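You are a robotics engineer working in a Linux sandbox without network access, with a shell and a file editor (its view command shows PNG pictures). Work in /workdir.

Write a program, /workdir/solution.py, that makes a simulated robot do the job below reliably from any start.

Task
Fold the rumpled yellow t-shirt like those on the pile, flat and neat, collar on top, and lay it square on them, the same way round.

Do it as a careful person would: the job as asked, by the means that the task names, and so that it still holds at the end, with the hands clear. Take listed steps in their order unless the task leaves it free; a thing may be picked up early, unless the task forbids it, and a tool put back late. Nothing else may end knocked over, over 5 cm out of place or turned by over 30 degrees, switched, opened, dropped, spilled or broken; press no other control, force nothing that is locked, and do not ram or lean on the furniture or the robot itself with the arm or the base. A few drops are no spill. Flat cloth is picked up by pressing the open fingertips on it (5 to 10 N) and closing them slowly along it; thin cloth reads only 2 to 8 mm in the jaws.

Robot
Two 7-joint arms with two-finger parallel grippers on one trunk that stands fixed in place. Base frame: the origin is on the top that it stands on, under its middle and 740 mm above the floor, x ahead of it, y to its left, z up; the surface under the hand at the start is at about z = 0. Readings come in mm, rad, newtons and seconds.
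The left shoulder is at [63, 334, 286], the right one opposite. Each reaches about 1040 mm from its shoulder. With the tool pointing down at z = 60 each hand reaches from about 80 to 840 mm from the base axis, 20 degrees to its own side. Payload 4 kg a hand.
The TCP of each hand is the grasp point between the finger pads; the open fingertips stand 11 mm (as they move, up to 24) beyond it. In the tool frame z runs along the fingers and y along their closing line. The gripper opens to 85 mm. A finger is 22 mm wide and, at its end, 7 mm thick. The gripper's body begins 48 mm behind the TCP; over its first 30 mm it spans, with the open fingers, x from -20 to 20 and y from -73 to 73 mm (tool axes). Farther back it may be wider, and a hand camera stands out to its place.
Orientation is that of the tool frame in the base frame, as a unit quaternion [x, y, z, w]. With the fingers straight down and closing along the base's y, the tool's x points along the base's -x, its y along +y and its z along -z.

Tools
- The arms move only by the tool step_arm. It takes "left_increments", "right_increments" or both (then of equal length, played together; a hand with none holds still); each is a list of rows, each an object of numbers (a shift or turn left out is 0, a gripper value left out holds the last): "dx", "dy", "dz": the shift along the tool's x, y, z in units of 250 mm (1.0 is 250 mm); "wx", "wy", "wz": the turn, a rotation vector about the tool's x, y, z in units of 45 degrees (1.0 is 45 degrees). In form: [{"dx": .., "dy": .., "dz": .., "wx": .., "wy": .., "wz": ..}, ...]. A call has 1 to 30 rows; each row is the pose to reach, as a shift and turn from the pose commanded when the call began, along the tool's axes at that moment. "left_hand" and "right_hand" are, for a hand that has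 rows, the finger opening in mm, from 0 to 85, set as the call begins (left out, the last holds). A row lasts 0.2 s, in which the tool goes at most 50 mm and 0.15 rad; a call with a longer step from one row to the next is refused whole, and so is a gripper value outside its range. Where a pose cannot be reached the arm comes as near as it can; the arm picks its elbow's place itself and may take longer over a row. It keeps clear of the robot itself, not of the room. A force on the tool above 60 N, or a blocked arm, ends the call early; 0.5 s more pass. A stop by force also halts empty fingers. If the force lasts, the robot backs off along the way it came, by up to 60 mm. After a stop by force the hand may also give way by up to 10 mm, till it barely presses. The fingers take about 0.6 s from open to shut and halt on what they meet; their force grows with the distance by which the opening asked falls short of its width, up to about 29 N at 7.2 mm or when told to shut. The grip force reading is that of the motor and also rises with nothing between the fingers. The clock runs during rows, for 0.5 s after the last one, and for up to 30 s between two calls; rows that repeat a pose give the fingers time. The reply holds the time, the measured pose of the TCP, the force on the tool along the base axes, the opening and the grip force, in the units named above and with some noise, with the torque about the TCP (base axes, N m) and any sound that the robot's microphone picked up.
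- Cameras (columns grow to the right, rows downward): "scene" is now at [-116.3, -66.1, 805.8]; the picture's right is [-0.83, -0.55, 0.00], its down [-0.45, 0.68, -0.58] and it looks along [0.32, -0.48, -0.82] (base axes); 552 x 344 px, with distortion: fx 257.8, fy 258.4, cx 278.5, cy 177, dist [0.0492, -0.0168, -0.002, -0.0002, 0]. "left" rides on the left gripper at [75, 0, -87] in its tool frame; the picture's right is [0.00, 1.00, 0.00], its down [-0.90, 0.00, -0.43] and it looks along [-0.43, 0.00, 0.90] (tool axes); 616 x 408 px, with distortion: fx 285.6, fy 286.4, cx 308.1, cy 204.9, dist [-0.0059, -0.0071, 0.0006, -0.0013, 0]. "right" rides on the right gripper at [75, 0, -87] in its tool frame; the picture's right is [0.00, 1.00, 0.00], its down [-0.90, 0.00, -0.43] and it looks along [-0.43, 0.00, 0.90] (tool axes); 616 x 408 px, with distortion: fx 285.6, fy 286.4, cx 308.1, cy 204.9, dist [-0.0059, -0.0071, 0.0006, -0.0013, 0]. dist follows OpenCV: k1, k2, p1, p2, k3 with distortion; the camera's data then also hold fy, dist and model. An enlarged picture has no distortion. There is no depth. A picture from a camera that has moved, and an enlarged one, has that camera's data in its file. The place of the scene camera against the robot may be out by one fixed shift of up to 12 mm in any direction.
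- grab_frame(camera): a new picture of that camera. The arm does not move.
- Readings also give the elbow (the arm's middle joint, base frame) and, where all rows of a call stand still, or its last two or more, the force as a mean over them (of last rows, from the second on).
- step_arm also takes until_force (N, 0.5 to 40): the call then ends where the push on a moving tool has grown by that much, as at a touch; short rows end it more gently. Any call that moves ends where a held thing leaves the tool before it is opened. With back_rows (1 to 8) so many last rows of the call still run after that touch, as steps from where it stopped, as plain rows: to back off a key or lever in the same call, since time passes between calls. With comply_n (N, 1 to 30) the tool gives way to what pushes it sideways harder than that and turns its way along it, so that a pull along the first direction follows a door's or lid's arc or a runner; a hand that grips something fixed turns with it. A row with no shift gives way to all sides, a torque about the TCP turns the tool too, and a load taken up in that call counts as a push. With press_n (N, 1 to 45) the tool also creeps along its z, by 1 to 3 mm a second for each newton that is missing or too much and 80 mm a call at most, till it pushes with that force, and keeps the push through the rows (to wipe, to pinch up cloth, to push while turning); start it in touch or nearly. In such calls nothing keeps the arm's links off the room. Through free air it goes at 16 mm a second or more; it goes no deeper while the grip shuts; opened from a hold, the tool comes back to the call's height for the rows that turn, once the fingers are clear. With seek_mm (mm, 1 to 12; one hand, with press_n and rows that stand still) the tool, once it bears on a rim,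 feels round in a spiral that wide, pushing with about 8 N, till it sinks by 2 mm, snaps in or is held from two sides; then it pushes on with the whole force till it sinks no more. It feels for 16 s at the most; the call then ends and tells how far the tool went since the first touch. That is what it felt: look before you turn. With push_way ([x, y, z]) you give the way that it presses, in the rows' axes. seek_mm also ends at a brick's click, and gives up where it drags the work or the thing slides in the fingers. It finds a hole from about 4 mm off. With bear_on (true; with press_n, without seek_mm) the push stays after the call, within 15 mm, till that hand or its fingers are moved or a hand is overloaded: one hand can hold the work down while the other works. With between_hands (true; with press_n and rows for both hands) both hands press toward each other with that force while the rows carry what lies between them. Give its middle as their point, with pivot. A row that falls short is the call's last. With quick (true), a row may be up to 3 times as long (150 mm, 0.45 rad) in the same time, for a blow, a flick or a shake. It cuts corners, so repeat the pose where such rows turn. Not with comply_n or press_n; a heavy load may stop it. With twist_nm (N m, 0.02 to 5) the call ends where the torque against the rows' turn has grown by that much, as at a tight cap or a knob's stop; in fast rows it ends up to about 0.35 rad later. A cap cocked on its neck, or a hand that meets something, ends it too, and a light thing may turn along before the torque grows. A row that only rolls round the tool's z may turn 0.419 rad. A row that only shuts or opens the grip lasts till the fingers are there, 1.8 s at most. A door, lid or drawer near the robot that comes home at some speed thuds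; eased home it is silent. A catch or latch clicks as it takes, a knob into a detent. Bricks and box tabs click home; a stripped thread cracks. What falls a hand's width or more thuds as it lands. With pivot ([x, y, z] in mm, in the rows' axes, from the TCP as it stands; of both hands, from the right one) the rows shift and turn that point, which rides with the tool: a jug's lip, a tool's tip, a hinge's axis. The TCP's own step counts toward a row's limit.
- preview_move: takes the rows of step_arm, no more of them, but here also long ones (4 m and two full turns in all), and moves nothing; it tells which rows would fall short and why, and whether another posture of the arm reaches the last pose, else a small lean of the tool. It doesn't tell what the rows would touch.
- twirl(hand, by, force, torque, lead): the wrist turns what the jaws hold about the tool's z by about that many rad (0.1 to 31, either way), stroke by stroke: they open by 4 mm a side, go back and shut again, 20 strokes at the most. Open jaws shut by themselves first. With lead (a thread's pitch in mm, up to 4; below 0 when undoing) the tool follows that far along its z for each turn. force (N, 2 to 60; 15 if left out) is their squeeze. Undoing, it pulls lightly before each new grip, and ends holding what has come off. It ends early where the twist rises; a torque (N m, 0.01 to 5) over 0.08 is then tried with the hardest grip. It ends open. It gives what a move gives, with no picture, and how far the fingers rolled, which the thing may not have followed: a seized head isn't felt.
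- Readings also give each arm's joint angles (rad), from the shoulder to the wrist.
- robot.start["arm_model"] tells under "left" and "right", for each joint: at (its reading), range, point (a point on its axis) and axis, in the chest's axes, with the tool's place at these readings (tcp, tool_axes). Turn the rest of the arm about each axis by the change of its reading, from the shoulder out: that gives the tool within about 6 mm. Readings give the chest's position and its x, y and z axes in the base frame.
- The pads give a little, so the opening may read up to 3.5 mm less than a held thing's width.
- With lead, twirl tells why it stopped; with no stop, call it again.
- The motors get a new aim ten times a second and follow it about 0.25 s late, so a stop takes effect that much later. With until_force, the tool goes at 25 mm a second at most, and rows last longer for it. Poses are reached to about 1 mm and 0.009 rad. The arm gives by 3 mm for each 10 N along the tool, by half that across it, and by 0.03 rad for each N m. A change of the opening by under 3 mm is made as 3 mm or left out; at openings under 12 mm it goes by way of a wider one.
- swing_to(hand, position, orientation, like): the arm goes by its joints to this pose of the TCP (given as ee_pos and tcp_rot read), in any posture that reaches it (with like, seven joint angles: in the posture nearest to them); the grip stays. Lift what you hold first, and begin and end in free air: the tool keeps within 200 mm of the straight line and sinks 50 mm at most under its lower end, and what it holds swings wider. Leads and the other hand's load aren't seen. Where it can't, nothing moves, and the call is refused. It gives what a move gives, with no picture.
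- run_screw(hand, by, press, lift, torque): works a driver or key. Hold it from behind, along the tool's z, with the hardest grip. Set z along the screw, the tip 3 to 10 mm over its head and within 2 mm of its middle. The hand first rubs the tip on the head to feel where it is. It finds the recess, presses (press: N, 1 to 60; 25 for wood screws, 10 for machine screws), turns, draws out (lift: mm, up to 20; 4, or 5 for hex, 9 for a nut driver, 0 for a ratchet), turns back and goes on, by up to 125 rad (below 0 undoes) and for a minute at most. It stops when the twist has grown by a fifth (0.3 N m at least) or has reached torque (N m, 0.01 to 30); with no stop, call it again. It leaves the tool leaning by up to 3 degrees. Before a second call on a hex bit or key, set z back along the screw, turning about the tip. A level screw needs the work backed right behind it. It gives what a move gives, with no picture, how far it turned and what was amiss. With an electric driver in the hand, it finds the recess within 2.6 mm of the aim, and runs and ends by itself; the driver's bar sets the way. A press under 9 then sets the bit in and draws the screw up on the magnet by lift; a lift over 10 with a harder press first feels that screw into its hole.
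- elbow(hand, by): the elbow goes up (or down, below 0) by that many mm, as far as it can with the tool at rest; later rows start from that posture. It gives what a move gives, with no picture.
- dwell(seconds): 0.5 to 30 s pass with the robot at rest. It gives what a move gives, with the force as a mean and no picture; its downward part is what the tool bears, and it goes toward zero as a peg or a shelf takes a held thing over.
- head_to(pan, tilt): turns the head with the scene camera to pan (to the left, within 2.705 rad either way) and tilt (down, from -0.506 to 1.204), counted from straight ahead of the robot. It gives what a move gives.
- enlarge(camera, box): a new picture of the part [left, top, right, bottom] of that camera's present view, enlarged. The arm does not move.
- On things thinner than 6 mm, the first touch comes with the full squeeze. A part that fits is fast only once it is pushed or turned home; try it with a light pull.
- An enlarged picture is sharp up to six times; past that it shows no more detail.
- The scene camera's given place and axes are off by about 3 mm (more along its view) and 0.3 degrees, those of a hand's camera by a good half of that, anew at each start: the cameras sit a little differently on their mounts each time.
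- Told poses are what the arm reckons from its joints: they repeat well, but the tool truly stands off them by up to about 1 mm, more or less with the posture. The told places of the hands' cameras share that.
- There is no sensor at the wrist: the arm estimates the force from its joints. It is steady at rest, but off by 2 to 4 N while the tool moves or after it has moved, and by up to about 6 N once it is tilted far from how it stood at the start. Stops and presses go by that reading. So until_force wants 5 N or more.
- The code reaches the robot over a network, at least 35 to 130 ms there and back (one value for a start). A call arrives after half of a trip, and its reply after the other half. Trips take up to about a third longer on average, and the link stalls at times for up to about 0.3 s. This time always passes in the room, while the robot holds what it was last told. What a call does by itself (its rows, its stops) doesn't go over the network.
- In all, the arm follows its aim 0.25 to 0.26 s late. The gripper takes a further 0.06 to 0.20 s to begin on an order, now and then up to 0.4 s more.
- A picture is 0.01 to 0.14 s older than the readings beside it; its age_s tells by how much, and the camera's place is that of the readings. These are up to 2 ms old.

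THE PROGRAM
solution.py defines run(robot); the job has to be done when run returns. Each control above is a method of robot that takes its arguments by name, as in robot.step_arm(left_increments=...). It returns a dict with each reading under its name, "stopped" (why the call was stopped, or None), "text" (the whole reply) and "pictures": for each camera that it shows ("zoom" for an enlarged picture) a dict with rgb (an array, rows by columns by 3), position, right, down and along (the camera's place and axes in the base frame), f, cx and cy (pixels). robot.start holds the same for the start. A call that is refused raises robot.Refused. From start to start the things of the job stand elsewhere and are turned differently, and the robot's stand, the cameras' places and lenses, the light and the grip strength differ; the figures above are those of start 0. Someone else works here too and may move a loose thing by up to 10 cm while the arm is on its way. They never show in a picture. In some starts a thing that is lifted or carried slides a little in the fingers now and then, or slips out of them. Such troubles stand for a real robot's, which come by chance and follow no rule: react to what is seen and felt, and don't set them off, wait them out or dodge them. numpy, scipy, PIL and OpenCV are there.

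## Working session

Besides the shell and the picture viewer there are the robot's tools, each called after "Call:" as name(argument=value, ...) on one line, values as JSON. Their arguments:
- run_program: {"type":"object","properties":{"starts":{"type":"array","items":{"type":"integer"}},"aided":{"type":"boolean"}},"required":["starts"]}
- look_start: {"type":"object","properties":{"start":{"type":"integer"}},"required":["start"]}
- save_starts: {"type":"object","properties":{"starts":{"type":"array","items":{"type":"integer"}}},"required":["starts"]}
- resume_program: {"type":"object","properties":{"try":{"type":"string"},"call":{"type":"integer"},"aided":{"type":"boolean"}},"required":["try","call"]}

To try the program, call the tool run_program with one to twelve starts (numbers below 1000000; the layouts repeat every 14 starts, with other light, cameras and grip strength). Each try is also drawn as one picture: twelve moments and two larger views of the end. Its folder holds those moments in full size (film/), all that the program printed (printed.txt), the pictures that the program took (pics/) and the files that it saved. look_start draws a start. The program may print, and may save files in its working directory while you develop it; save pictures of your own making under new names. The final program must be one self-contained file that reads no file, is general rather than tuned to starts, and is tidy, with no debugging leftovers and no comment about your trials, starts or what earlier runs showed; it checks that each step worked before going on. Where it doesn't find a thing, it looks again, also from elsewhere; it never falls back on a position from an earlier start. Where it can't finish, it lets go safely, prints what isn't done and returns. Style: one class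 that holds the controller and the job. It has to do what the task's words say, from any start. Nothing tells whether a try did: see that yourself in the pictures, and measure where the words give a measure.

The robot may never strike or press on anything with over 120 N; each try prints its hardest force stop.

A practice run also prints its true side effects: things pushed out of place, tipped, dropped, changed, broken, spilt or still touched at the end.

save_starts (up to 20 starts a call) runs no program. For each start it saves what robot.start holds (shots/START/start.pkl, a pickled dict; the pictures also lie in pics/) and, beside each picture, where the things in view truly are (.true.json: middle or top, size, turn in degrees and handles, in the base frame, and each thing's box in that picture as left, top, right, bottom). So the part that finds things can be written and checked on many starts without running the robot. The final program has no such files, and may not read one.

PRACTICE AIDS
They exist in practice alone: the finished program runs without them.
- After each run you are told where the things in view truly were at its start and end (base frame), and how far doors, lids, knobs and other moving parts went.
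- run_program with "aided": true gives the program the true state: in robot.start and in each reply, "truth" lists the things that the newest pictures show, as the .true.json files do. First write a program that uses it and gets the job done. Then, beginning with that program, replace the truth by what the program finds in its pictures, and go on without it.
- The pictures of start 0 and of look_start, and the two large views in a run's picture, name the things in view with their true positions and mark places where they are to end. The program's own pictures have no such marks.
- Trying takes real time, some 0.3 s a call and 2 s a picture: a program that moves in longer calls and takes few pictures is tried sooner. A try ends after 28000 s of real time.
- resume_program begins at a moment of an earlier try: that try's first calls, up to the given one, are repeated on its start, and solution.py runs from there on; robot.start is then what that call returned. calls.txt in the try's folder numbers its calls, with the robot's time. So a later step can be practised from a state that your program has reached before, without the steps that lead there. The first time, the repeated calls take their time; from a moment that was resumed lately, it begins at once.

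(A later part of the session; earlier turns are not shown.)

```bash
cd /workdir; sed -n 1,420p dev/core.py
```

```text
"""Folds a rumpled t-shirt and lays it on the pile of folded ones.

Lengths are in mm and angles in rad, in the base frame. A pose of a hand is
(x, y, z, yaw, lean x, lean y): the fingers point down and lean toward the lean
vector. A track is a list of (x, y, z, line), where line is the direction of the
jaws' closing line. On the shirt, v runs from the hem to the collar and u to the
left of that.
"""
import itertools
from contextlib import suppress
from types import SimpleNamespace

import cv2
import numpy as np
from scipy.optimize import minimize
from scipy.spatial.transform import Rotation

HANDS = ("left", "right")
SIDE = {"left": 1, "right": -1}
OTHER = {"left": "right", "right": "left"}
UPPER_ARM, FOREARM, TOOL = 420.8, 314.3, 309.5
DOWN = Rotation.from_quat([0, 1, 0, 0])
# Spheres that enclose the wrist, gripper and camera: tool x, tool z, radius.
TOOL_SPHERES = np.array([[0, -310, 46], [0, -245, 42], [0, -180, 46], [48, -190, 42],
                         [0, -115, 45], [72, -95, 28], [0, -60, 48], [0, -5, 33]], float)
RADII = np.array([48, 48, 48, 48, 48, 42, 42, *TOOL_SPHERES[:, 2]])
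# Upright cylinders to keep out of, round the post of the head: place, top, radius, weight.
HEAD_POST = [((0, 0), 450, 55, 2), ((0, 0), 450, 42, 14), ((-45, 0), 900, 50, 10)]
LEANS = np.array([(a, b) for a in np.arange(-6, 7) * 0.15 for b in np.arange(-6, 7) * 0.15
                  if np.hypot(a, b) < 0.91])
ANY_WAY = [(np.pi / 2 + a, np.pi * back + a) for a in np.linspace(-1.2, 1.2, 9) for back in (0, 1)]
FINGERTIP = 20        # how far the pinched cloth is beyond the TCP
PUSH_Z = 18           # height of the TCP with the open fingers against the lowest shirt of the pile
TOUCH_Z = 28          # height of the TCP with the fingertips just over the table
PARKED = 0.6          # how far outward an idle arm is turned
PERCH_Z = 540         # height at which the arms pass over whatever stands on the table
LOW, TALL = 60, 440   # least and greatest height assumed for whatever stands on the table
FEASIBLE = 150        # highest cost of a plan that is carried out
LIFTS = 20            # most lifts spent on spreading the shirt out, in one attempt
ATTEMPTS = 5
# What a lift was: by which parts the shirt was taken, whether it then went onto the working place.
TIP, PAIR, SHOULDERS, HEM, HEM_TO_WORK, MISHAP = "tip", "pair", "shoulders", "hem", "hem to work", "mishap"

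CELL, ORIGIN, GRID = 2.0, np.array([-250.0, -1000.0]), (700, 1000)

HALF_BODY, LENGTH, THICKNESS = 158, 430, 22
HALF_SHIRT = [(HALF_BODY, 0), (HALF_BODY, 250), (195, 237), (240, 325), (150, 385), (55, 430), (0, 420)]


def unit(angle):
    return np.stack([np.cos(angle), np.sin(angle)], -1)


def bearing(vector):
    return np.arctan2(vector[..., 1], vector[..., 0])


def wrap(angle, period=2 * np.pi):
    return (angle + period / 2) % period - period / 2


def norm(vector):
    vector = np.asarray(vector)
    return np.sqrt(np.einsum("...i,...i", vector, vector))


def excess(value):
    """Cost of overstepping a limit by so many mm."""
    return (np.maximum(value, 0) / 10) ** 2


def rotation(pose):
    return Rotation.from_rotvec([pose[5], -pose[4], 0]) * Rotation.from_rotvec([0, 0, pose[3]]) * DOWN


def to_table(frame, points):
    """Points (u, v) of a frame (x, y, direction of v) in the base frame."""
    points = np.asarray(points, float)
    return frame[:2] + points[..., :1] * unit(frame[2] + np.pi / 2) + points[..., 1:] * unit(frame[2])


def to_frame(frame, points):
    return (np.asarray(points) - frame[:2]) @ np.array([unit(frame[2] + np.pi / 2), unit(frame[2])]).T


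def sample(grid, points):
    """Values of a map of the table at these points."""
    cells = ((np.asarray(points)[..., :2] - ORIGIN) / CELL).astype(np.float32)
    flat = cells.reshape(1, -1, 2) if cells.ndim < 3 else cells
    return cv2.remap(grid, flat, None, cv2.INTER_LINEAR, borderMode=cv2.BORDER_REPLICATE).reshape(cells.shape[:-1])


def disc(radius):
    size = 2 * int(round(radius / CELL)) + 1
    return cv2.getStructuringElement(cv2.MORPH_ELLIPSE, (size, size))


def depth_map(mask):
    """Distance to the edge of a mask: positive inside, negative outside."""
    mask = mask.astype(np.uint8)
    return CELL * (cv2.distanceTransform(mask, cv2.DIST_L2, 5) - cv2.distanceTransform(1 - mask, cv2.DIST_L2, 5))


class Trouble(Exception):
    """A step did not go as planned."""


class ShirtFolder:
    def __init__(self, robot):
        self.robot = robot
        self.reply = robot.dwell(seconds=0.5)
        model, chest = robot.start["arm_model"], np.array(self.reply["chest position"])
        self.shoulder = {h: chest + [*model[h]["point"][0][:2], model[h]["point"][1][2]] for h in HANDS}
        self.cells = ORIGIN + CELL * np.stack(np.meshgrid(*map(np.arange, GRID)), -1)
        self.lanes = None         # distance to the nearest thing on the table, other than the shirts
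        self.room = np.full(GRID[::-1], 1000, np.float32)     # the same, counting the pile
        self.floor_cost = None    # how unfit each place is for the shirt
        self.pile = None
        self.way_back = []        # frames through which the pile has been slid
        self.laden = False        # whether the shirt may be on the pile
        self.failures = 0
        self.shirt_at = None
        self.work = None
        self.work_middle = None
        self.released = None
        self.random = np.random.default_rng(0)
        self.pose = {}
        self.read_poses(HANDS)

    # ------------------------------------------------------------------ planning

    def azimuth(self, hand, point):
        return bearing(np.asarray(point)[..., :2] - self.shoulder[hand][:2])

    def nearer_hand(self, point):
        return min(HANDS, key=lambda h: norm(point - self.shoulder[h][:2]))

    def posture(self, hand, poses, tall=TALL):
        """Enclosing spheres, cost and joint angles of the elbow-up arm, for each of the poses."""
        point, yaw, leans = poses[:, :3], poses[:, 3], poses[:, 4:]
        tilt = Rotation.from_rotvec(np.c_[leans[:, 1], -leans[:, 0], np.zeros(len(leans))])
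        tool_z, tool_x = tilt.apply([0, 0, -1]), tilt.apply(np.c_[-unit(yaw), np.zeros(len(leans))])
        shoulder, wrist = self.shoulder[hand], point - TOOL * tool_z
        reach, radius, azimuth = norm(wrist - shoulder), norm((wrist - shoulder)[:, :2]), self.azimuth(hand, wrist)
        rise = np.arctan2(wrist[:, 2] - shoulder[2], radius) + np.arccos(np.clip(
            (reach ** 2 + UPPER_ARM ** 2 - FOREARM ** 2) / (2 * UPPER_ARM * reach), -1, 1))
        upper = np.c_[unit(azimuth) * np.cos(rise)[:, None], np.sin(rise)]
        elbow = shoulder + UPPER_ARM * upper
        fore = (wrist - elbow) / norm(wrist - elbow)[:, None]
        hinge, level_hinge = np.cross(fore, tool_z), np.c_[unit(azimuth + np.pi / 2), np.zeros(len(leans))]
        bend = np.arccos(np.clip((fore * tool_z).sum(1), -1, 1))
        twist = np.arctan2((np.cross(level_hinge, hinge) * fore).sum(1), (level_hinge * hinge).sum(1))
        roll = np.arctan2((tool_x * hinge).sum(1), (tool_x * np.cross(tool_z, hinge)).sum(1))
        plain_roll = yaw - azimuth - np.pi
        roll = plain_roll + wrap(roll - plain_roll)

        spheres = np.stack([shoulder + upper * UPPER_ARM * k for k in (0, 0.25, 0.5, 0.75, 1)]
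                           + [elbow + (wrist - elbow) * k for k in (0.33, 0.67)]
                           + [point + x * tool_x + z * tool_z for x, z, _ in TOOL_SPHERES], 1)
        height = spheres[..., 2]
        room = np.maximum(sample(self.room, spheres), 0)
        cost = 0.2 * excess(25 + RADII - np.hypot(room, np.maximum(height - tall, 0)))[:, 2:].sum(1)
        # What overhangs the table is nearer to the fingers than the map shows.
        leeway = np.hypot(room[:, -1], np.maximum(height[:, -1] - min(tall, LOW), 0))
        cost += 18 * excess(41 - leeway) + 4 * excess(68 - leeway)
        cost += excess(RADII + 8 - height)[:, :-1].sum(1)
        for place, top, width, weight in [*HEAD_POST, *((self.shoulder[h][:2], 290, 68, 40) for h in HANDS)]:
            gap = np.hypot(norm(spheres[:, 5:, :2] - place), np.maximum(height[:, 5:] - top, 0)) - RADII[5:] - width
            cost += weight * excess(-gap).sum(1)
        cost += 3 * (excess(262 - reach) + 60 * excess(251 - reach) + excess(reach - 715) + 12 * excess(reach - 726)
                     + excess(90 - radius) + excess(300 * (bend - 1.88)) + excess(300 * (abs(roll) - 2.7)))
        cost += 3 * excess(170 - norm(point[:, :2] - self.shoulder[OTHER[hand]][:2]))
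        cost += excess(200 * (0.25 - bend)) + excess(50 * (abs(twist) - 1.2)) + 3 * norm(leans) ** 2
        sign = -SIDE[hand]
        joints = np.c_[sign * azimuth, np.pi / 2 - rise, np.zeros(len(leans)),
                       np.arccos(np.clip((upper * fore).sum(1), -1, 1)), -sign * twist, bend, sign * roll]
        return spheres.astype(np.float32), cost, joints

    def choices(self, hand, track, holding, tall, neat):
        """For each usable way round of the jaws: the best leans at every point of the track."""
        if holding:
            turns = [track[0, 3] + np.pi / 2 + np.pi * round((self.pose[hand][3] - track[0, 3] - np.pi / 2) / np.pi)]
        else:
            ideal = self.azimuth(hand, track[len(track) // 2]) + np.pi - (track[len(track) // 2, 3] - track[0, 3])
            first = ideal + wrap(track[0, 3] + np.pi / 2 - ideal, np.pi)
            turns = [first, first - np.copysign(np.pi, first - ideal)]
        leans = []
        for line, *fixed in track[:, 3:]:
            along, across = (np.arange(-10, 11)[:, None] * 0.07 if np.isnan(lean) else np.array([[lean]]) for lean in fixed)
            leans.append(LEANS if np.isnan(fixed).all() else along * unit(line) + across * unit(line + np.pi / 2))
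        if holding:
            leans[0] = self.pose[hand][None, 4:]
        counts = [len(options) for options in leans]
        found = []
        for turn in turns:
            poses = np.c_[np.repeat(track[:, :4] + [0, 0, 0, turn - track[0, 3]], counts, 0), np.concatenate(leans)]
            poses[:, :2] -= FINGERTIP * poses[:, 4:]
            # Near the end of the wrist's range the jaws lag behind, and the cloth takes the twist.
            spheres, cost, joints = self.posture(hand, poses, tall)
            lag = -SIDE[hand] * (joints[:, 6] - np.clip(joints[:, 6], -2.65, 2.65))
            lag[0] *= not holding
            if lag.any():
                poses[:, 3] -= lag
                spheres[lag != 0], cost[lag != 0], _ = self.posture(hand, poses[lag != 0], tall)
                cost += (200 if neat else 14) * lag ** 2
            steps = []
            for part in np.split(np.arange(len(poses)), np.cumsum(counts)[:-1]):
                best = part[np.argsort(cost[part])[:36]]
                steps.append(SimpleNamespace(poses=poses[best], spheres=spheres[best], cost=cost[best]))
            found.append((sum(step.cost[0] for step in steps), steps))
        least = min(total for total, _ in found)
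        return [steps for total, steps in found if total < least + 30]

    @staticmethod
    def crowding(first, second):
        """Cost of the two arms' nearness, for every pair of their postures."""
        a, b = first.transpose(1, 0, 2), second.transpose(1, 0, 2)
        bound_a, bound_b = (RADII + norm(arm - arm[:, :1]).max(1) for arm in (a, b))
        i, j = np.nonzero(norm(a[:, None, 0] - b[:, 0]) < bound_a[:, None] + bound_b + 70)
        squared = norm(a)[i, :, None] ** 2 + norm(b)[j, None] ** 2 - 2 * a[i] @ b[j].transpose(0, 2, 1)
        gap = (np.sqrt(abs(squared)) - np.float32(RADII[i] + RADII[j])[:, None, None]).min(0, initial=70)
        return 0.15 * excess(70 - gap) + 4 * excess(30 - gap)

    def plan(self, tracks, holding=False, tall=TALL, neat=False):
        """Picks yaws and leans along the tracks, so that the arms reach and keep clear.

        A point of a track may go on with a fixed lean along the closing line and one across it.
        Things on the table are taken to be this tall. A neat plan does not twist the cloth.
        The plan holds its cost, the hands' poses, the cost up to each, and where among these the points are.
        """
        hands = list(tracks)
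        keys = np.array([[(*point, np.nan, np.nan)[:6] for point in tracks[h]] for h in hands], float)
        parts = np.ceil(np.maximum(norm(np.diff(keys[..., :3], axis=1)) / 110,
                                   abs(np.diff(keys[..., 3], axis=1)) / 0.6).max(0) + 1e-6).astype(int)
        marks = np.r_[0, np.cumsum(parts)]
        fine = [np.c_[tuple(np.interp(np.arange(marks[-1] + 1), marks, c) for c in key.T)] for key in keys]
        options = [self.choices(h, track, holding, tall, neat) for h, track in zip(hands, fine)]
        idle = OTHER[hands[0]]
        parked = self.posture(idle, self.perch_pose(idle, SIDE[idle] * PARKED)[None])[0]
        best = None
        for arms in itertools.product(*options):
            total, totals, history = 0, [], []
            for i, steps in enumerate(zip(*arms)):
                if i:
                    sources = []
                    for axis, (arm, step) in enumerate(zip(arms, steps)):
                        change = 12 * norm(step.poses[:, None, 4:] - arm[i - 1].poses[:, 4:]) ** 2
                        moved = np.moveaxis(total, axis, -1)[..., None, :] + change
                        sources.append(np.moveaxis(moved.argmin(-1), -1, axis))
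                        total = np.moveaxis(moved.min(-1), -1, axis)
                    history.append(sources)
                if len(steps) == 1:
                    total = total + steps[0].cost + self.crowding(steps[0].spheres, parked)[:, 0]
                else:
                    total = total + steps[0].cost[:, None] + steps[1].cost + self.crowding(steps[0].spheres, steps[1].spheres)
                totals.append(total)
            if best is None or total.min() < best[0][-1].min():
                best = totals, history, arms
        totals, history, arms = best
        picks = [list(np.unravel_index(totals[-1].argmin(), totals[-1].shape))]
        for sources in reversed(history):
            pick = list(picks[0])
            for axis in reversed(range(len(hands))):
                pick[axis] = sources[axis][tuple(pick)]
            picks.insert(0, pick)
        poses = {h: np.array([step.poses[pick[k]] for step, pick in zip(arms[k], picks)]) for k, h in enumerate(hands)}
        running = [float(total[tuple(pick)]) for total, pick in zip(totals, picks)]
        return SimpleNamespace(cost=running[-1], poses=poses, running=running, marks=marks)

    def way_up(self, hand, start):
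        """Track from a point near the table to the arm's perch, high up beside its shoulder."""
        x, y, z, line = start[:4]
        radius = norm(np.array([x, y]) - self.shoulder[hand][:2])
        outward = unit(self.azimuth(hand, start))
        high = self.shoulder[hand][:2] + max(radius, 230) * outward
        return [(x, y, z + 80, line), (*high, max(z + 80, np.clip(1250 - 1.3 * radius, 150, 490)), line),
                (*(self.shoulder[hand][:2] + 190 * outward), PERCH_Z, line)]

    def plan_visit(self, tracks, tilt=0.0, leave=True, **options):
        """Plans tracks that begin with a pinch, with the way there from the perches and back."""
        whole = {}
        for h, (first, *rest) in tracks.items():
            over, *higher = self.way_up(h, first)
            leans = (-tilt, *first[5:])
            whole[h] = [*higher[::-1], (*over, *leans), (*first[:4], *leans), *rest,
                        *(self.way_up(h, [first, *rest][-1]) if leave else [])]
        return self.plan(whole, **options)

    # -------------------------------------------------------------------- moving

    def command(self, tool, **arguments):
        try:
            self.reply = getattr(self.robot, tool)(**arguments)
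        except self.robot.Refused as refusal:
            raise Trouble(f"the robot refused {tool}") from refusal

    def read_poses(self, hands):
        for h in hands:
            turn, place = Rotation.from_quat(self.reply[h + "_tcp_rot"]), np.array(self.reply[h + "_ee_pos"])
            along = turn.apply([0, 0, 1])
            lean = along[:2] / np.sinc(np.arccos(np.clip(-along[2], -1, 1)) / np.pi)
            yaw = (Rotation.from_rotvec([lean[1], -lean[0], 0]).inv() * turn * DOWN.inv()).as_rotvec()[2]
            near = self.pose[h][3] if h in self.pose else (
                self.azimuth(h, place) + np.pi - SIDE[h] * self.reply[h + "_joint angles"][6])
            self.pose[h] = np.array([*place, near + wrap(yaw - near), *lean])

    def here(self, hand):
        pose = self.pose[hand]
        return np.array([*(pose[:2] + FINGERTIP * pose[4:]), pose[2], pose[3] - np.pi / 2])

    def step(self, rows, opening=None, **options):
        """One call of step_arm through these poses; tells whether the hands got to the last."""
        for h, poses in rows.items():
            back = rotation(self.pose[h]).inv()
            options[h + "_increments"] = [
                dict(zip(("dx", "dy", "dz", "wx", "wy", "wz"),
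                         map(float, (*back.apply(pose[:3] - self.pose[h][:3]) / 250,
                                     *(back * rotation(pose)).as_rotvec() / (np.pi / 4))))) for pose in poses]
            if opening is not None:
                options[h + "_hand"] = float(opening)
        self.command("step_arm", **options)
        self.pose.update({h: np.array(poses[-1]) for h, poses in rows.items()})
        stopped, text = self.reply["stopped"], self.reply["text"]
        limit = 40 if "quick" in options and "out of reach" not in text else 8
        if "blocked" in text or not (stopped or "press_n" in options or self.on_course(rows, limit)):
            self.command("dwell", seconds=0.5)
        arrived = not stopped and self.on_course(rows, limit)
        if not arrived or "press_n" in options:
            self.read_poses(rows)
        return arrived

    def on_course(self, hands, limit):
        """Whether the hands are within so many mm, and hundredths of a rad, of their poses."""
        return all(norm(self.reply[h + "_ee_pos"] - self.pose[h][:3]) < limit
                   and (Rotation.from_quat(self.reply[h + "_tcp_rot"]).inv() * rotation(self.pose[h])).magnitude() < limit / 100
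                   for h in hands)

    def follow(self, poses, stride=46, opening=None):
        """Moves the hands together through these poses, stride mm a row."""
        hands = list(poses)
        ahead = np.array([poses[h] for h in hands], float)
        options = {"quick": True} if stride > 50 else {}
        setbacks = 0
        while True:
            path = np.concatenate([np.array([self.pose[h] for h in hands])[:, None], ahead], 1)
            legs = np.diff(path, axis=1)
            turn = abs(legs[..., 3]) + norm(legs[..., 4:])
            clock = np.r_[0, np.cumsum(np.maximum(norm(legs[..., :3]) / stride,
                                                  turn / (0.38 if options else 0.14)).max(0) + 1e-6)]
            times = np.linspace(0, clock[-1], int(clock[-1]) + 2)[1:31]
            rows = {h: np.c_[tuple(np.interp(times, clock, c) for c in path[k].T)] for k, h in enumerate(hands)}
            if self.step(rows, opening, **options):
                reached = times[-1]
            else:
                setbacks += 1
                if "left the tool" in self.reply["text"] and min(self.reply[h + "_width"] for h in hands) < 18:
                    raise Trouble("the shirt slipped out of the fingers")
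                if setbacks > 2 or max(norm(np.array(self.reply[h + "_ft_force"])) for h in hands) > 25:
                    raise Trouble("an arm was held up")
                reached = times[np.argmin(sum(norm(rows[h][:, :3] - self.pose[h][:3]) for h in hands))] - 0.5
            ahead = ahead[:, clock[1:] > reached + 1e-9]
            if not ahead.shape[1]:
                return

    def carry_out(self, plan, first, last, stride=46, opening=None):
        """Follows a plan from one point of its tracks to another."""
        span = slice(plan.marks[first] + 1, plan.marks[last] + 1)
        self.follow({h: poses[span] for h, poses in plan.poses.items()}, stride, opening)

    def stay(self, hands, rows=1, opening=None, **options):
        self.step({h: [self.pose[h]] * rows for h in hands}, opening, **options)

    def swing(self, hand, pose):
        self.command("swing_to", hand=hand, position=pose[:3].tolist(), orientation=rotation(pose).as_quat().tolist(),
                     like=self.posture(hand, pose[None])[2][0].tolist())
        self.pose[hand] = pose.copy()
        if self.reply["stopped"] or norm(self.reply[hand + "_ee_pos"] - pose[:3]) > 25:
            del self.pose[hand]
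            self.read_poses([hand])
            raise Trouble(f"the {hand} arm was held up")

    def perch_pose(self, hand, azimuth):
        return np.array([*(self.shoulder[hand][:2] + 190 * unit(azimuth)), PERCH_Z, azimuth + np.pi, *(0.35 * unit(azimuth))])

    def park(self, hand):
        pose = self.perch_pose(hand, SIDE[hand] * PARKED)
        if abs(pose - self.pose[hand]).max() > 1:
            self.swing(hand, pose)

    def withdraw(self):
        """Takes both hands up to their perches from wherever they are."""
        tracks = {}
        for h in HANDS:
            track = self.way_up(h, self.here(h))
            tracks[h] = [self.here(h), *([track[-1]] * 3 if self.pose[h][2] > 480 else track)]
        self.carry_out(self.plan(tracks, holding=True), 0, -1)

    def holds(self, hand):
        return 0.6 < self.reply[hand + "_width"] < 18

    def approach(self, plan, opening, wary):
        """Goes down to the first point of a visit; if wary, feeling for anything in the way."""
        hands = list(plan.poses)
        if len(hands) == 1:
            self.park(OTHER[hands[0]])
        for h in hands:
            self.swing(h, plan.poses[h][0])
        self.carry_out(plan, 0, 1, 110, opening)
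        self.carry_out(plan, 1, 2)
        if not wary:
            self.carry_out(plan, 2, 3, 35)
            return
        low = {h: plan.poses[h][plan.marks[3]] for h in hands}
        self.follow({h: [0.7 * self.pose[h] + 0.3 * low[h]] for h in hands}, 20)
        self.step({h: np.linspace(self.pose[h], low[h], 9)[1:] for h in hands}, until_force=9)
        if max(self.pose[h][2] - low[h][2] for h in hands) > 11:
            spot = min(low.values(), key=lambda pose: sample(self.room, pose))[:2]
            self.lanes = np.minimum(self.lanes, np.float32(norm(self.cells - spot)))
            self.map_pile()
            raise Trouble("something is in the way of the fingers")
```

```bash
cd /workdir; sed -n 420,900p dev/core.py
```

```text
            raise Trouble("something is in the way of the fingers")

    def pinch(self, plan, opening):
        """Gathers the cloth at the first point of a visit."""
        hands = list(plan.poses)
        self.approach(plan, opening, min(sample(self.room, poses[plan.marks[3]]) for poses in plan.poses.values()) < 70)
        self.stay(hands, 3, press_n=7)
        for _ in range(5):
            before = {h: self.reply[h + "_width"] for h in hands}
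            self.stay(hands, 2, opening=0, press_n=7)
            if all(self.reply[h + "_gripper_force"] > 14 or self.reply[h + "_width"] < 9
                   or before[h] - self.reply[h + "_width"] < 0.5 for h in hands):
                break
        if min(self.reply[h + "_gripper_force"] for h in hands) < 14:
            self.step({h: [self.pose[h] + [0, 0, 5, 0, 0, 0]] * 3 for h in hands})
        if not all(self.holds(h) for h in hands):
            raise Trouble("a pinch did not catch the cloth")

    def release(self, plan, opening=26):
        """Lets go at the end of a plan's tracks and returns to the perches."""
        self.released = np.array([self.pose[h][:2] for h in plan.poses])
        self.stay(plan.poses, 2, opening)
        self.carry_out(plan, -4, -3, 35)
        self.carry_out(plan, -3, -1, 110)

    def let_go(self):
        """Puts down whatever is held, opens both hands and withdraws them."""
        self.read_poses(HANDS)
        hands = [h for h in HANDS if self.holds(h) and self.pose[h][2] > 130]
        if hands:
            low = {h: [self.here(h), [*self.here(h)[:2], 125, self.here(h)[3]]] for h in hands}
            plan = self.plan(low, holding=True)
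            if plan.cost < FEASIBLE:
                with suppress(Trouble):
                    self.carry_out(plan, 0, 1)
        self.stay(HANDS, 2, np.clip(max(self.reply[h + "_width"] for h in HANDS), 40, 85))
        try:
            self.withdraw()
        except Trouble:
            for h in sorted(HANDS, key=lambda h: -self.pose[h][2]):
                self.park(h)

    # -------------------------------------------------------------------- seeing

    def picture(self, camera):
        return self.robot.grab_frame(camera=camera)["pictures"][camera]

    def overhead(self, picture, height):
        """The picture as a map of the level plane at this height, and the cells that it covers."""
        rays = (np.dstack([self.cells, np.full(GRID[::-1], height)]) - picture["position"]) @ np.array(
            [picture["right"], picture["down"], picture["along"]]).T
        x, y = (rays[..., k] / np.maximum(rays[..., 2], 1) for k in (0, 1))
        k1, k2, p1, p2, k3 = picture.get("dist", [0] * 5)
        r2 = np.minimum(x * x + y * y, 2.5)
        gain = 1 + r2 * (k1 + r2 * (k2 + r2 * k3))
        column = picture["f"] * (x * gain + 2 * p1 * x * y + p2 * (r2 + 2 * x * x)) + picture["cx"]
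        row = picture.get("fy", picture["f"]) * (y * gain + p1 * (r2 + 2 * y * y) + 2 * p2 * x * y) + picture["cy"]
        rgb = np.asarray(picture["rgb"], np.float32)
        seen = (rays[..., 2] > 1) & (column > 0) & (column < rgb.shape[1] - 1) & (row > 0) & (row < rgb.shape[0] - 1)
        view = cv2.remap(rgb, column.astype(np.float32), row.astype(np.float32), cv2.INTER_LINEAR)
        return view * seen[..., None], seen

    def yellow_things(self, picture, height, without=None):
        """The large patches of yellow cloth in a picture, largest first."""
        view, seen = self.overhead(picture, height)
        red, green, blue = cv2.split(np.log(cv2.GaussianBlur(view, (0, 0), 0.7) + 12))
        yellowness = (green - blue - 0.5 * (red - green) + 0.25 * (green - 5)) * (red > green + 0.04)
        if without is not None:
            yellowness[without] = 0
        level = cv2.erode(cv2.GaussianBlur(yellowness, (0, 0), 3), disc(20)).max()
        if level < 0.58:
            return []
        yellow = (yellowness > max(0.5, level - 0.28)) & (cv2.erode(seen.astype(np.uint8), disc(4)) > 0)
        yellow = cv2.morphologyEx(yellow.astype(np.uint8), cv2.MORPH_OPEN, disc(3))
        if not yellow.any():
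            return []
        hue = 2 * green - red - blue
        ink = hue < np.median(hue[yellow > 0]) - 0.45
        rim = cv2.dilate(yellow, disc(8))
        inside, outside = (cv2.GaussianBlur(view * part[..., None], (0, 0), 6)
                           / (cv2.GaussianBlur(part, (0, 0), 6)[..., None] + 1e-6)
                           for part in (np.float32(yellow), np.float32(1 - rim)))
        contrast = inside - outside
        rim &= (((view - (inside + outside) / 2) * contrast).sum(-1) > 0) & (norm(contrast) > 60) & (yellowness > level - 0.6)
        cloth = cv2.morphologyEx(cv2.morphologyEx(yellow | rim, cv2.MORPH_OPEN, disc(3)), cv2.MORPH_CLOSE, disc(10))
        things = []
        for contour in cv2.findContours(cloth, cv2.RETR_EXTERNAL, cv2.CHAIN_APPROX_NONE)[0]:
            if cv2.contourArea(contour) * CELL ** 2 > 12000:
                mask = cv2.drawContours(np.zeros_like(cloth), [contour], 0, 1, -1)
                outline = ORIGIN + CELL * contour[:, 0]
                printed = self.cells[(cv2.erode(mask, disc(10)) > 0) & ink]
                box = cv2.minAreaRect(outline.astype(np.float32))
                things.append(SimpleNamespace(
                    mask=mask, outline=outline, area=mask.sum() * CELL ** 2, box=box, view=view,
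                    middle=np.array(cv2.minEnclosingCircle(outline.astype(np.float32))[0]),
                    squareness=mask.sum() * CELL ** 2 / np.prod(box[1]), ink=len(printed) * CELL ** 2,
                    emblem=printed.mean(0) if len(printed) > 40 else None))
        return sorted(things, key=lambda thing: -thing.area)

    def look_at(self, point, height, back):
        """A picture of a point from the nearer hand's camera, with the hand this high and this far back."""
        hand = self.nearer_hand(point)
        azimuth, distance = self.azimuth(hand, point), norm(point - self.shoulder[hand][:2])
        radius = max(distance - back, 240)
        aim = 0.25 + np.arctan2(distance - radius - 30, height + 110)
        poses = np.array([[*(self.shoulder[hand][:2] + radius * unit(azimuth)), height, azimuth + np.pi, *(lean * unit(azimuth))]
                          for lean in np.linspace(aim, aim + 0.35, 8)])
        pose, perch = poses[np.argmin(self.posture(hand, poses)[1])], self.perch_pose(hand, azimuth)
        self.park(OTHER[hand])
        self.swing(hand, perch)
        self.follow({hand: [pose]}, 110, 85)
        self.stay([hand])
        picture = self.picture(hand)
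        self.follow({hand: [perch]}, 110)
        return picture

    def sweep(self):
        """Pictures of the table from the head, with both arms turned out of the way."""
        for h in HANDS:
            self.park(h)
        for pan, tilt in ((0, 1.05), (0.7, 1.0), (-0.7, 1.0), (0, 0.7), (1.4, 1.0), (-1.4, 1.0)):
            self.command("head_to", pan=pan, tilt=tilt)
            yield self.picture("scene")

    def map_table(self, picture, shirt):
        """Maps the bare table: the smooth stretch of the picture on which the shirt lies."""
        view, seen = self.overhead(picture, 0)
        coarse, fine = (np.log(cv2.medianBlur(view.astype(np.uint8), size) + np.float32(45)) for size in (11, 5))
        coarse = cv2.GaussianBlur(coarse, (0, 0), 1.5)
        slope = np.hypot(cv2.Sobel(coarse, -1, 1, 0), cv2.Sobel(coarse, -1, 0, 1)).max(-1) / (8 * CELL)
        bare = ((slope < 0.012) & ((fine - coarse).max(-1) < 0.14) & seen).astype(np.uint8)
        for thing in self.yellow_things(picture, 0, self.pile_cells(60)):
            bare |= cv2.dilate(thing.mask, disc(34))
        bases = np.min([norm(self.cells - self.shoulder[h][:2]) for h in HANDS], 0)
        bare[(bases < 170) | ((abs(self.cells[..., 1]) < 80) & (self.cells[..., 0] < 150))] = 1
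        count, labels, stats, _ = cv2.connectedComponentsWithStats(1 - bare)
        bare[np.isin(labels, np.flatnonzero(stats[:, cv2.CC_STAT_AREA] * CELL ** 2 < 250))] = 1
        labels = cv2.connectedComponents(cv2.morphologyEx(bare, cv2.MORPH_OPEN, disc(45)))[1]
        bare = labels == np.bincount(labels[(shirt.mask > 0) & (labels > 0)], minlength=2).argmax()
        self.lanes = depth_map(bare | self.pile_cells(35))
        self.map_pile()

    def map_pile(self):
        self.room = np.minimum(self.lanes, depth_map(~self.pile_cells(20)))
        bases = np.array([norm(self.cells - self.shoulder[h][:2]) for h in HANDS])
        self.floor_cost = np.float32(
            excess(25 - self.room) + 0.4 * excess(190 - bases.min(0)) + 0.1 * excess(bases.max(0) - 760)
            + 3 * excess(80 - norm(self.cells)) + excess(40 - self.cells[..., 0]))

    def pile_cells(self, margin):
        local = to_frame(self.pile.frame, self.cells)
        return (abs(local) < self.pile.size / 2 + margin).all(-1)

    @staticmethod
    def packet_frame(thing, toward):
        """Middle, collar direction and size of a folded shirt whose collar points about that way."""
        middle, size, angle = thing.box
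        quarter = int(round(wrap(toward - np.radians(angle)) / (np.pi / 2)))
        return (np.array([*middle, wrap(np.radians(angle) + quarter * np.pi / 2)]),
                np.array(size if quarter % 2 else size[::-1]) + CELL / 2)

    def survey(self):
        pictures, piles, heaps = [], [], []
        for picture in self.sweep():
            pictures.append(picture)
            for thing in self.yellow_things(picture, 30):
                if norm(thing.middle) < 1150:
                    (piles if thing.squareness > 0.84 and thing.ink > 600 else heaps).append((picture, thing))
            if piles:
                pile = max(piles, key=lambda found: found[1].area)[1]
                heaps = [found for found in heaps if norm(found[1].middle - pile.middle) > 120]
                if heaps:
                    break
        else:
            raise Trouble("the shirt or the pile was not found")
        self.measure_pile(pile.middle)
        shirt = max(heaps, key=lambda found: found[1].area)[1]
        self.shirt_at = shirt.middle
        self.map_table(pictures[0], shirt)

    def view_pile(self, near, top, without=None, back=130):
        for height in (400, 480):
            picture = self.look_at(near, max(height, back), back)
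            for thing in self.yellow_things(picture, top, without):
                if thing.emblem is not None and thing.squareness > 0.75 and norm(thing.middle - near) < 250:
                    return picture, thing
        raise Trouble("the pile is not where it should be")

    def measure_pile(self, near):
        """Measures the pile from above; two views of its print give its height."""
        top = 30
        (picture, pile), (other, aslant) = self.view_pile(near, top), self.view_pile(near, top, back=480)
        eyes = np.array([picture["position"], other["position"]])
        parallax = np.subtract(*((eyes[:, :2] - [pile.emblem, aslant.emblem]) / (eyes[:, 2:] - top)))
        top = float(np.clip(top + (aslant.emblem - pile.emblem) @ parallax / (parallax @ parallax), 15, 150))
        pile = min(self.yellow_things(picture, top), key=lambda thing: norm(thing.middle - pile.middle))
        frame, size = self.packet_frame(pile, bearing(np.array(pile.box[0]) - pile.emblem))
        self.pile = SimpleNamespace(frame=frame, size=size + 4, top=top, ink=pile.ink, emblem=to_frame(frame, pile.emblem))

    def locate_pile(self, without=None):
        pile = self.view_pile(self.pile.frame[:2], self.pile.top + THICKNESS * self.laden, without)[1]
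        frame, size = self.packet_frame(pile, self.pile.frame[2])
        if abs(size - self.pile.size).max() > 40:
            raise Trouble("the pile is not square")
        self.pile.frame = frame
        self.map_pile()
        return size

    def find_shirt(self, height=5, view_from=PERCH_Z):
        """Looks where the shirt should be, and else for it with the head."""
        for attempt in range(4):
            things = self.yellow_things(self.look_at(self.shirt_at, view_from, view_from / 3), height, self.pile_cells(22))
            if things:
                offset, self.shirt_at = norm(things[0].middle - self.shirt_at), things[0].middle
                if offset < 70 or attempt > 1:
                    things[0].depth = depth_map(things[0].mask)
                    return things[0]
            else:
                for picture in self.sweep():
                    things = self.yellow_things(picture, 25, self.pile_cells(45))
                    if things:
                        self.shirt_at = things[0].middle
                        break
        raise Trouble("the shirt was not found")

    @staticmethod
    def tips(shirt):
        """The corners that stand out of the shirt's outline: place, direction and fill, sharpest first."""
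        weights = disc(36).astype(np.float32)
        fill = sample(cv2.filter2D(shirt.mask.astype(np.float32), -1, weights / weights.sum()), shirt.outline)
        hull = cv2.convexHull(shirt.outline.astype(np.float32))
        found = []
        for i in np.argsort(fill):
            point = shirt.outline[i]
            if (fill[i] < 0.43 and all(norm(point - tip.point) > 50 for tip in found)
                    and cv2.pointPolygonTest(hull, tuple(map(float, point)), True) < 15):
                ring = unit(np.arange(36) * np.pi / 18)
                inward = (ring * sample(shirt.mask, point + 28 * ring)[:, None]).sum(0)
                found.append(SimpleNamespace(point=point, line=bearing(-inward), fill=fill[i]))
        return found

    @staticmethod
    def pattern(left=1000, right=1000):
        """Outline of the flat shirt, cut off where its sides are folded in."""
        half = np.array(HALF_SHIRT, float)
        corners = np.r_[half, half[-2::-1] * [-1, 1], half[:1]]
        run = np.r_[0, np.cumsum(norm(np.diff(corners, axis=0)))]
        points = np.c_[tuple(np.interp(np.arange(0, run[-1], 12), run, c) for c in corners.T)]
        points[:, 0] = np.clip(points[:, 0], -right, left)
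        return points

    def fit(self, shirt, pattern, guess=None):
        """The frame in which the pattern best matches the shirt, and how far its points lie off."""
        def misfit(place):
            return np.log1p((sample(shirt.depth, to_table(place / [1, 1, 200], pattern)) / 8) ** 2).mean()

        centre, along = self.cells[shirt.mask > 0].mean(0), 218
        starts = [np.array([*(centre - along * unit(a)), 200 * a]) for a in np.arange(36) * np.pi / 18]
        starts = sorted(starts, key=misfit)[:5] if guess is None else [guess * [1, 1, 200]]
        best = min((minimize(misfit, start, method="Nelder-Mead",
                             options={"initial_simplex": start + 15 * np.r_[np.zeros((1, 3)), np.eye(3)],
                                      "xatol": 0.3, "fatol": 1e-3}) for start in starts), key=lambda r: r.fun)
        frame = best.x / [1, 1, 200]
        frame[2] = wrap(frame[2])
        return frame, sample(shirt.depth, to_table(frame, pattern))

    # ------------------------------------------------------------------ spreading

    @staticmethod
    def pair_tracks(starts, stations):
        """Tracks of two hands that go from their starts through stations (x, y, z, angle, span).

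        x, y is the middle between the hands and angle the direction from the right to the left one.
        """
        gap = np.subtract(starts["left"], starts["right"])[:2]
        first = np.pi / 2 + wrap(bearing(gap) - np.pi / 2)
        last = np.array([*np.add(starts["left"], starts["right"])[:3] / 2, first, norm(gap)])
        tracks = {h: [starts[h]] for h in HANDS}
        for station in np.array(stations, float):
            for share in np.linspace(0, 1, int(abs(station[3] - last[3]) / 0.5) + 2)[1:]:
                x, y, z, angle, span = last + share * (station - last)
                for h in HANDS:
                    tracks[h].append((*([x, y] + SIDE[h] * span / 2 * unit(angle)), z, starts[h][3] + angle - first))
            last = station
        return tracks

    @staticmethod
    def slope(end, heading, length):
        """Points down which a hanging shirt is lowered, so that it comes to lie behind the end."""
        points = [(length + 40, length + 55), (length + 10, length - 10), (length - 50, length - 40), (20, 50), (0, 32)]
        return [(*(end - back * unit(heading)), z) for back, z in points]

    def strain(self, hand, points):
        """Rough cost of bringing a hand to these points."""
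        own, other = (norm(points - self.shoulder[h][:2]) for h in (hand, OTHER[hand]))
        return (0.5 * excess(240 - own) + 0.1 * excess(own - 680) + 0.3 * excess(290 - other)
                + excess(170 - norm(points)) + 10 * excess(125 - np.minimum(own, other)))

    def lay_places(self, width, length, ways):
        """The best few places (cost, end, heading) for laying a cloth of this size on the bare table.

        For each heading, ways tells where the hands are from the middle of the end.
        """
        ends = self.cells[::12, ::12][self.floor_cost[::12, ::12] < 5]
        patch = np.array(list(itertools.product(np.linspace(-width / 2, width / 2, 13), np.linspace(-length, 30, 13))))
        places = []
        for heading, hands in ways.items():
            points = ends[:, None] + to_table(np.array([0, 0, heading]), patch)
            floor = np.minimum(sample(self.floor_cost, points), 200)
            intrusion = excess(22 - sample(self.room, points).min(1)) + excess(65 - norm(points).min(1))
            costs = 4 * floor.mean(1) + 3 * intrusion + 2 * (norm(points.mean(1) - self.work_middle) / 100) ** 2
            costs += sum(2 * excess(65 - sample(self.room, ends + offset)) for offset in hands.values())
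            ranks = costs + sum(weight * self.strain(h, ends + offset - back * length * unit(heading))
                                for h, offset in hands.items() for back, weight in ((0, 1), (0.35, 0.3), (0.7, 0.3)))
            for _ in range(3):
                best = np.argmin(ranks)
                places.append((ranks[best], costs[best], ends[best], heading))
                ranks = ranks + 1e4 * (norm(ends - ends[best]) < 50)
        return [place[1:] for place in sorted(places, key=lambda place: place[0])[:16]]

    def plan_lay(self, tracks):
        return self.plan({h: [*track, *self.way_up(h, track[-1])] for h, track in tracks.items()}, holding=True)

    def choose_tip(self, shirt, tips):
        """A grip on a sharp corner of the shirt that is in easy reach."""
        grips = [(self.tip_grip(tip), tip.fill) for tip in tips]
        inner = self.cells[shirt.depth > min(12, shirt.depth.max() - 1)]
        grips += [((*point, TOUCH_Z, bearing(point - shirt.middle)), 1) for point in self.random.choice(inner, 3)]
        return min(grips, key=lambda grip: self.choose_hand(grip[0])[0] + 60 * grip[1] + 12 * self.random.random())[0]

    def choose_hand(self, grip):
        return min((self.plan_visit({h: [grip]}, leave=False).cost, h) for h in HANDS)

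    def draw_out(self, grip):
        """Lifts the shirt with one hand and lays it down stretched out behind that hand."""
        hand, best = self.choose_hand(grip)[1], None
        for cost, end, heading in self.lay_places(200, 500, {a: {hand: 0} for a in np.arange(16) * np.pi / 8}):
            line = grip[3] + wrap(self.azimuth(hand, end) - self.azimuth(hand, grip))
            plan = self.plan_visit({hand: [grip, (*grip[:2], grip[2] + 200, grip[3]),
                                           *((*point, line) for point in self.slope(end, heading, 490))]})
            if best is None or plan.cost + cost < best[0]:
                best = plan.cost + cost, plan, end - 230 * unit(heading)
        _, plan, middle = best
        if plan.cost > 4 * FEASIBLE:
            raise Trouble("the shirt is out of reach")
        self.pinch(plan, 40)
        self.carry_out(plan, 3, -4)
        self.shirt_at = middle
        self.release(plan, 40)

    @staticmethod
    def tip_grip(tip):
        return (*(tip.point - 19 * unit(tip.line)), TOUCH_Z, tip.line)

    def work_stations(self, span):
        """Stations through which the hem is led to lay the shirt on the working place."""
        points = self.slope(to_table(self.work, (0, 14)), self.work[2] + np.pi, LENGTH)
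        return [(*point, self.work[2] + np.pi / 2, span) for point in points]

    def plan_lift(self, left, right, slack=4, to_work=False):
        """Plans to pinch the shirt at two places and to hang it from them over the middle of the table.

        With to_work, the plan allows for laying it on the working place afterwards.
        """
        gap = np.subtract(left, right)[:2]
        angle, span = np.pi / 2 + wrap(bearing(gap) - np.pi / 2), norm(gap) - slack
        if abs(angle - np.pi / 2) > 2.15:
            return SimpleNamespace(cost=np.inf)
        stations = [(*np.add(left, right)[:2] / 2, 70, angle, span), (*self.work_middle, 490, np.pi / 2, span)]
        starts = {"left": left, "right": right}
        plan = self.plan_visit(self.pair_tracks(starts, stations + self.work_stations(span) * to_work), leave=False)
        plan.marks = plan.marks[:3 + len(self.pair_tracks(starts, stations)["left"])]
        return plan

    def lift(self, plan, opening, stretch):
        """Hangs the shirt from both hands, with stretch just short of taut; returns their distance."""
        self.pinch(plan, opening)
        self.carry_out(plan, 3, -1)
        if stretch:
            gap = (self.pose["left"] - self.pose["right"])[:2]
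            way = {h: SIDE[h] * np.r_[gap / norm(gap), 0, 0, 0, 0] for h in HANDS}
            room = np.clip((540 - norm(gap)) / 2, 5, 145)
            self.step({h: [self.pose[h] + way[h] * d for d in np.linspace(0, room, int(room / 5) + 2)[1:]] for h in HANDS},
                      until_force=5.5)
            self.step({h: [self.pose[h] - stretch * way[h]] for h in HANDS})
        if not all(self.holds(h) for h in HANDS):
            raise Trouble("the shirt slipped out of the fingers")
        return norm((self.pose["left"] - self.pose["right"])[:2])

    def lay_options(self, span, length, ways):
        """Plans to lay the hanging shirt on a free place in one of the ways (hands' angle, heading)."""
        starts, angles = {h: self.here(h) for h in HANDS}, {heading: angle for angle, heading in ways}
        hands = {heading: {h: SIDE[h] * span / 2 * unit(angle) for h in HANDS} for angle, heading in ways}
        for cost, end, heading in self.lay_places(max(span + 30, 420), length, hands):
            plan = self.plan_lay(self.pair_tracks(
                starts, [(*p, angles[heading], span) for p in self.slope(end, heading, length)]))
            yield cost + plan.cost, plan, end, heading

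    def lay_down(self, span, length):
        _, plan, end, heading = min(self.lay_options(span, length, ANY_WAY), key=lambda option: option[0])
        self.finish_lay(plan, end - 0.45 * length * unit(heading))

    def lay_for_hem(self, span, by_hem, ways):
        """Lays the shirt so that its hem can be lifted next: face down in one of the ways, or else face up."""
        length, least, best = LENGTH if by_hem else 390, np.inf, None
        for face_up in (False, True):
            for cost, plan, end, heading in self.lay_options(span, length, [(a, b + np.pi * face_up) for a, b in ways]):
                if cost < least and plan.cost < 2 * FEASIBLE:
                    frame = np.array([*end, heading + np.pi] if by_hem else [*(end - 350 * unit(heading)), heading])
                    grips = self.hem_grips(*to_table(frame, [(HALF_BODY, 0), (-HALF_BODY, 0)]))
                    cost += min(self.plan_lift(*grips[::-1 if face_up else 1], to_work=True).cost, 2.5 * FEASIBLE)
                    if cost < least:
                        least, best = cost, (plan, end - 0.45 * length * unit(heading))
            if least < FEASIBLE:
                break
        if best:
            self.finish_lay(*best)
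        else:
            self.lay_down(span, length)

    def finish_lay(self, plan, middle):
        if plan.cost > 2 * FEASIBLE:
            raise Trouble("there is no room to lay the shirt down")
        self.carry_out(plan, 0, -4)
        self.shirt_at = middle
        self.release(plan, 40)

    def find_hem(self, shirt, tips):
        """The two tips that look most like the hem's corners, left one first, and how well they do."""
        inner = np.array(list(itertools.product(np.linspace(-0.44, 0.44, 9), np.linspace(20, 200, 7))))
        outer = np.r_[[(u, -30) for u in np.linspace(-0.5, 0.5, 9)],
                      [(u, v) for u in (-0.62, 0.62) for v in np.linspace(10, 170, 6)]]
        best = 0, None
        for left, right in itertools.permutations(tips, 2):
            span = norm(left.point - right.point)
            if 250 < span < 345:
                frame = np.array([*(left.point + right.point) / 2, bearing(left.point - right.point) - np.pi / 2])
                covered, spilled = (sample(shirt.mask, to_table(frame, part * [span, 1])).mean() for part in (inner, outer))
                score = covered - spilled - abs(span - 2 * HALF_BODY + 6) / 400
                if score > best[0]:
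                    best = score, (left.point, right.point)
        return best

    def find_shoulders(self, shirt, tips):
        """The frame of a shirt whose sleeves and shoulders lie spread out, or None."""
        pattern = self.pattern()
        chest = np.array(list(itertools.product(np.linspace(-130, 130, 7), np.linspace(270, 370, 4))))
        best = 9.5, None
        for left, right in itertools.permutations(tips, 2):
            if 380 < norm(left.point - right.point) < 530:
                angle = bearing(left.point - right.point) - np.pi / 2
                guess = np.array([*((left.point + right.point) / 2 - 310 * unit(angle)), angle])
                frame, off = self.fit(shirt, pattern[pattern[:, 1] > 300], guess)
                misfit = np.percentile(abs(off), 80) + 100 * (1 - sample(shirt.mask, to_table(frame, chest)).mean())
                if misfit < best[0]:
                    best = misfit, frame
        return best[1]

    def overlap(self, shirt, frame):
        """The share of their joint area that the shirt has in common with the flat pattern in this frame."""
        corners = np.int32(np.round((to_table(frame, self.pattern()) - ORIGIN) / CELL))
        flat = cv2.fillPoly(np.zeros_like(shirt.mask), [corners], 1)
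        return (flat & shirt.mask).sum() / (flat | shirt.mask).sum()

    def hem_corners(self, local):
        return np.array([self.extreme(local, (side, -1.2)) for side in (1, -1)])

    def flaws(self, shirt, frame):
        """The frame of the opened shirt, and by how many mm its parts fall short of lying flat."""
        pattern = self.pattern()
        sides = pattern[(abs(pattern[:, 0]) == HALF_BODY) & (pattern[:, 1] > 65) & (pattern[:, 1] < 215)]
        top = pattern[(abs(pattern[:, 0]) < 125) & (pattern[:, 1] > 300)]
        frame, off = self.fit(shirt, np.r_[sides, top], frame)
        local = to_frame(frame, shirt.outline)
        hem = local[(local[:, 1] < 150) & (abs(local[:, 0]) < 135), 1]
        upper = local[local[:, 1] > 215, 0]
        corners = -sample(shirt.depth, to_table(frame, [(HALF_BODY, 0), (-HALF_BODY, 0)]))
        return frame, SimpleNamespace(sides=abs(off[:len(sides)]).max(), top=abs(off[len(sides):]).max(),
                                      hem=max(np.percentile(hem, 80) if len(hem) else 150, corners.max() - 10),
                                      sleeves=240 - min(upper.max(initial=0), -upper.min(initial=0)))
```

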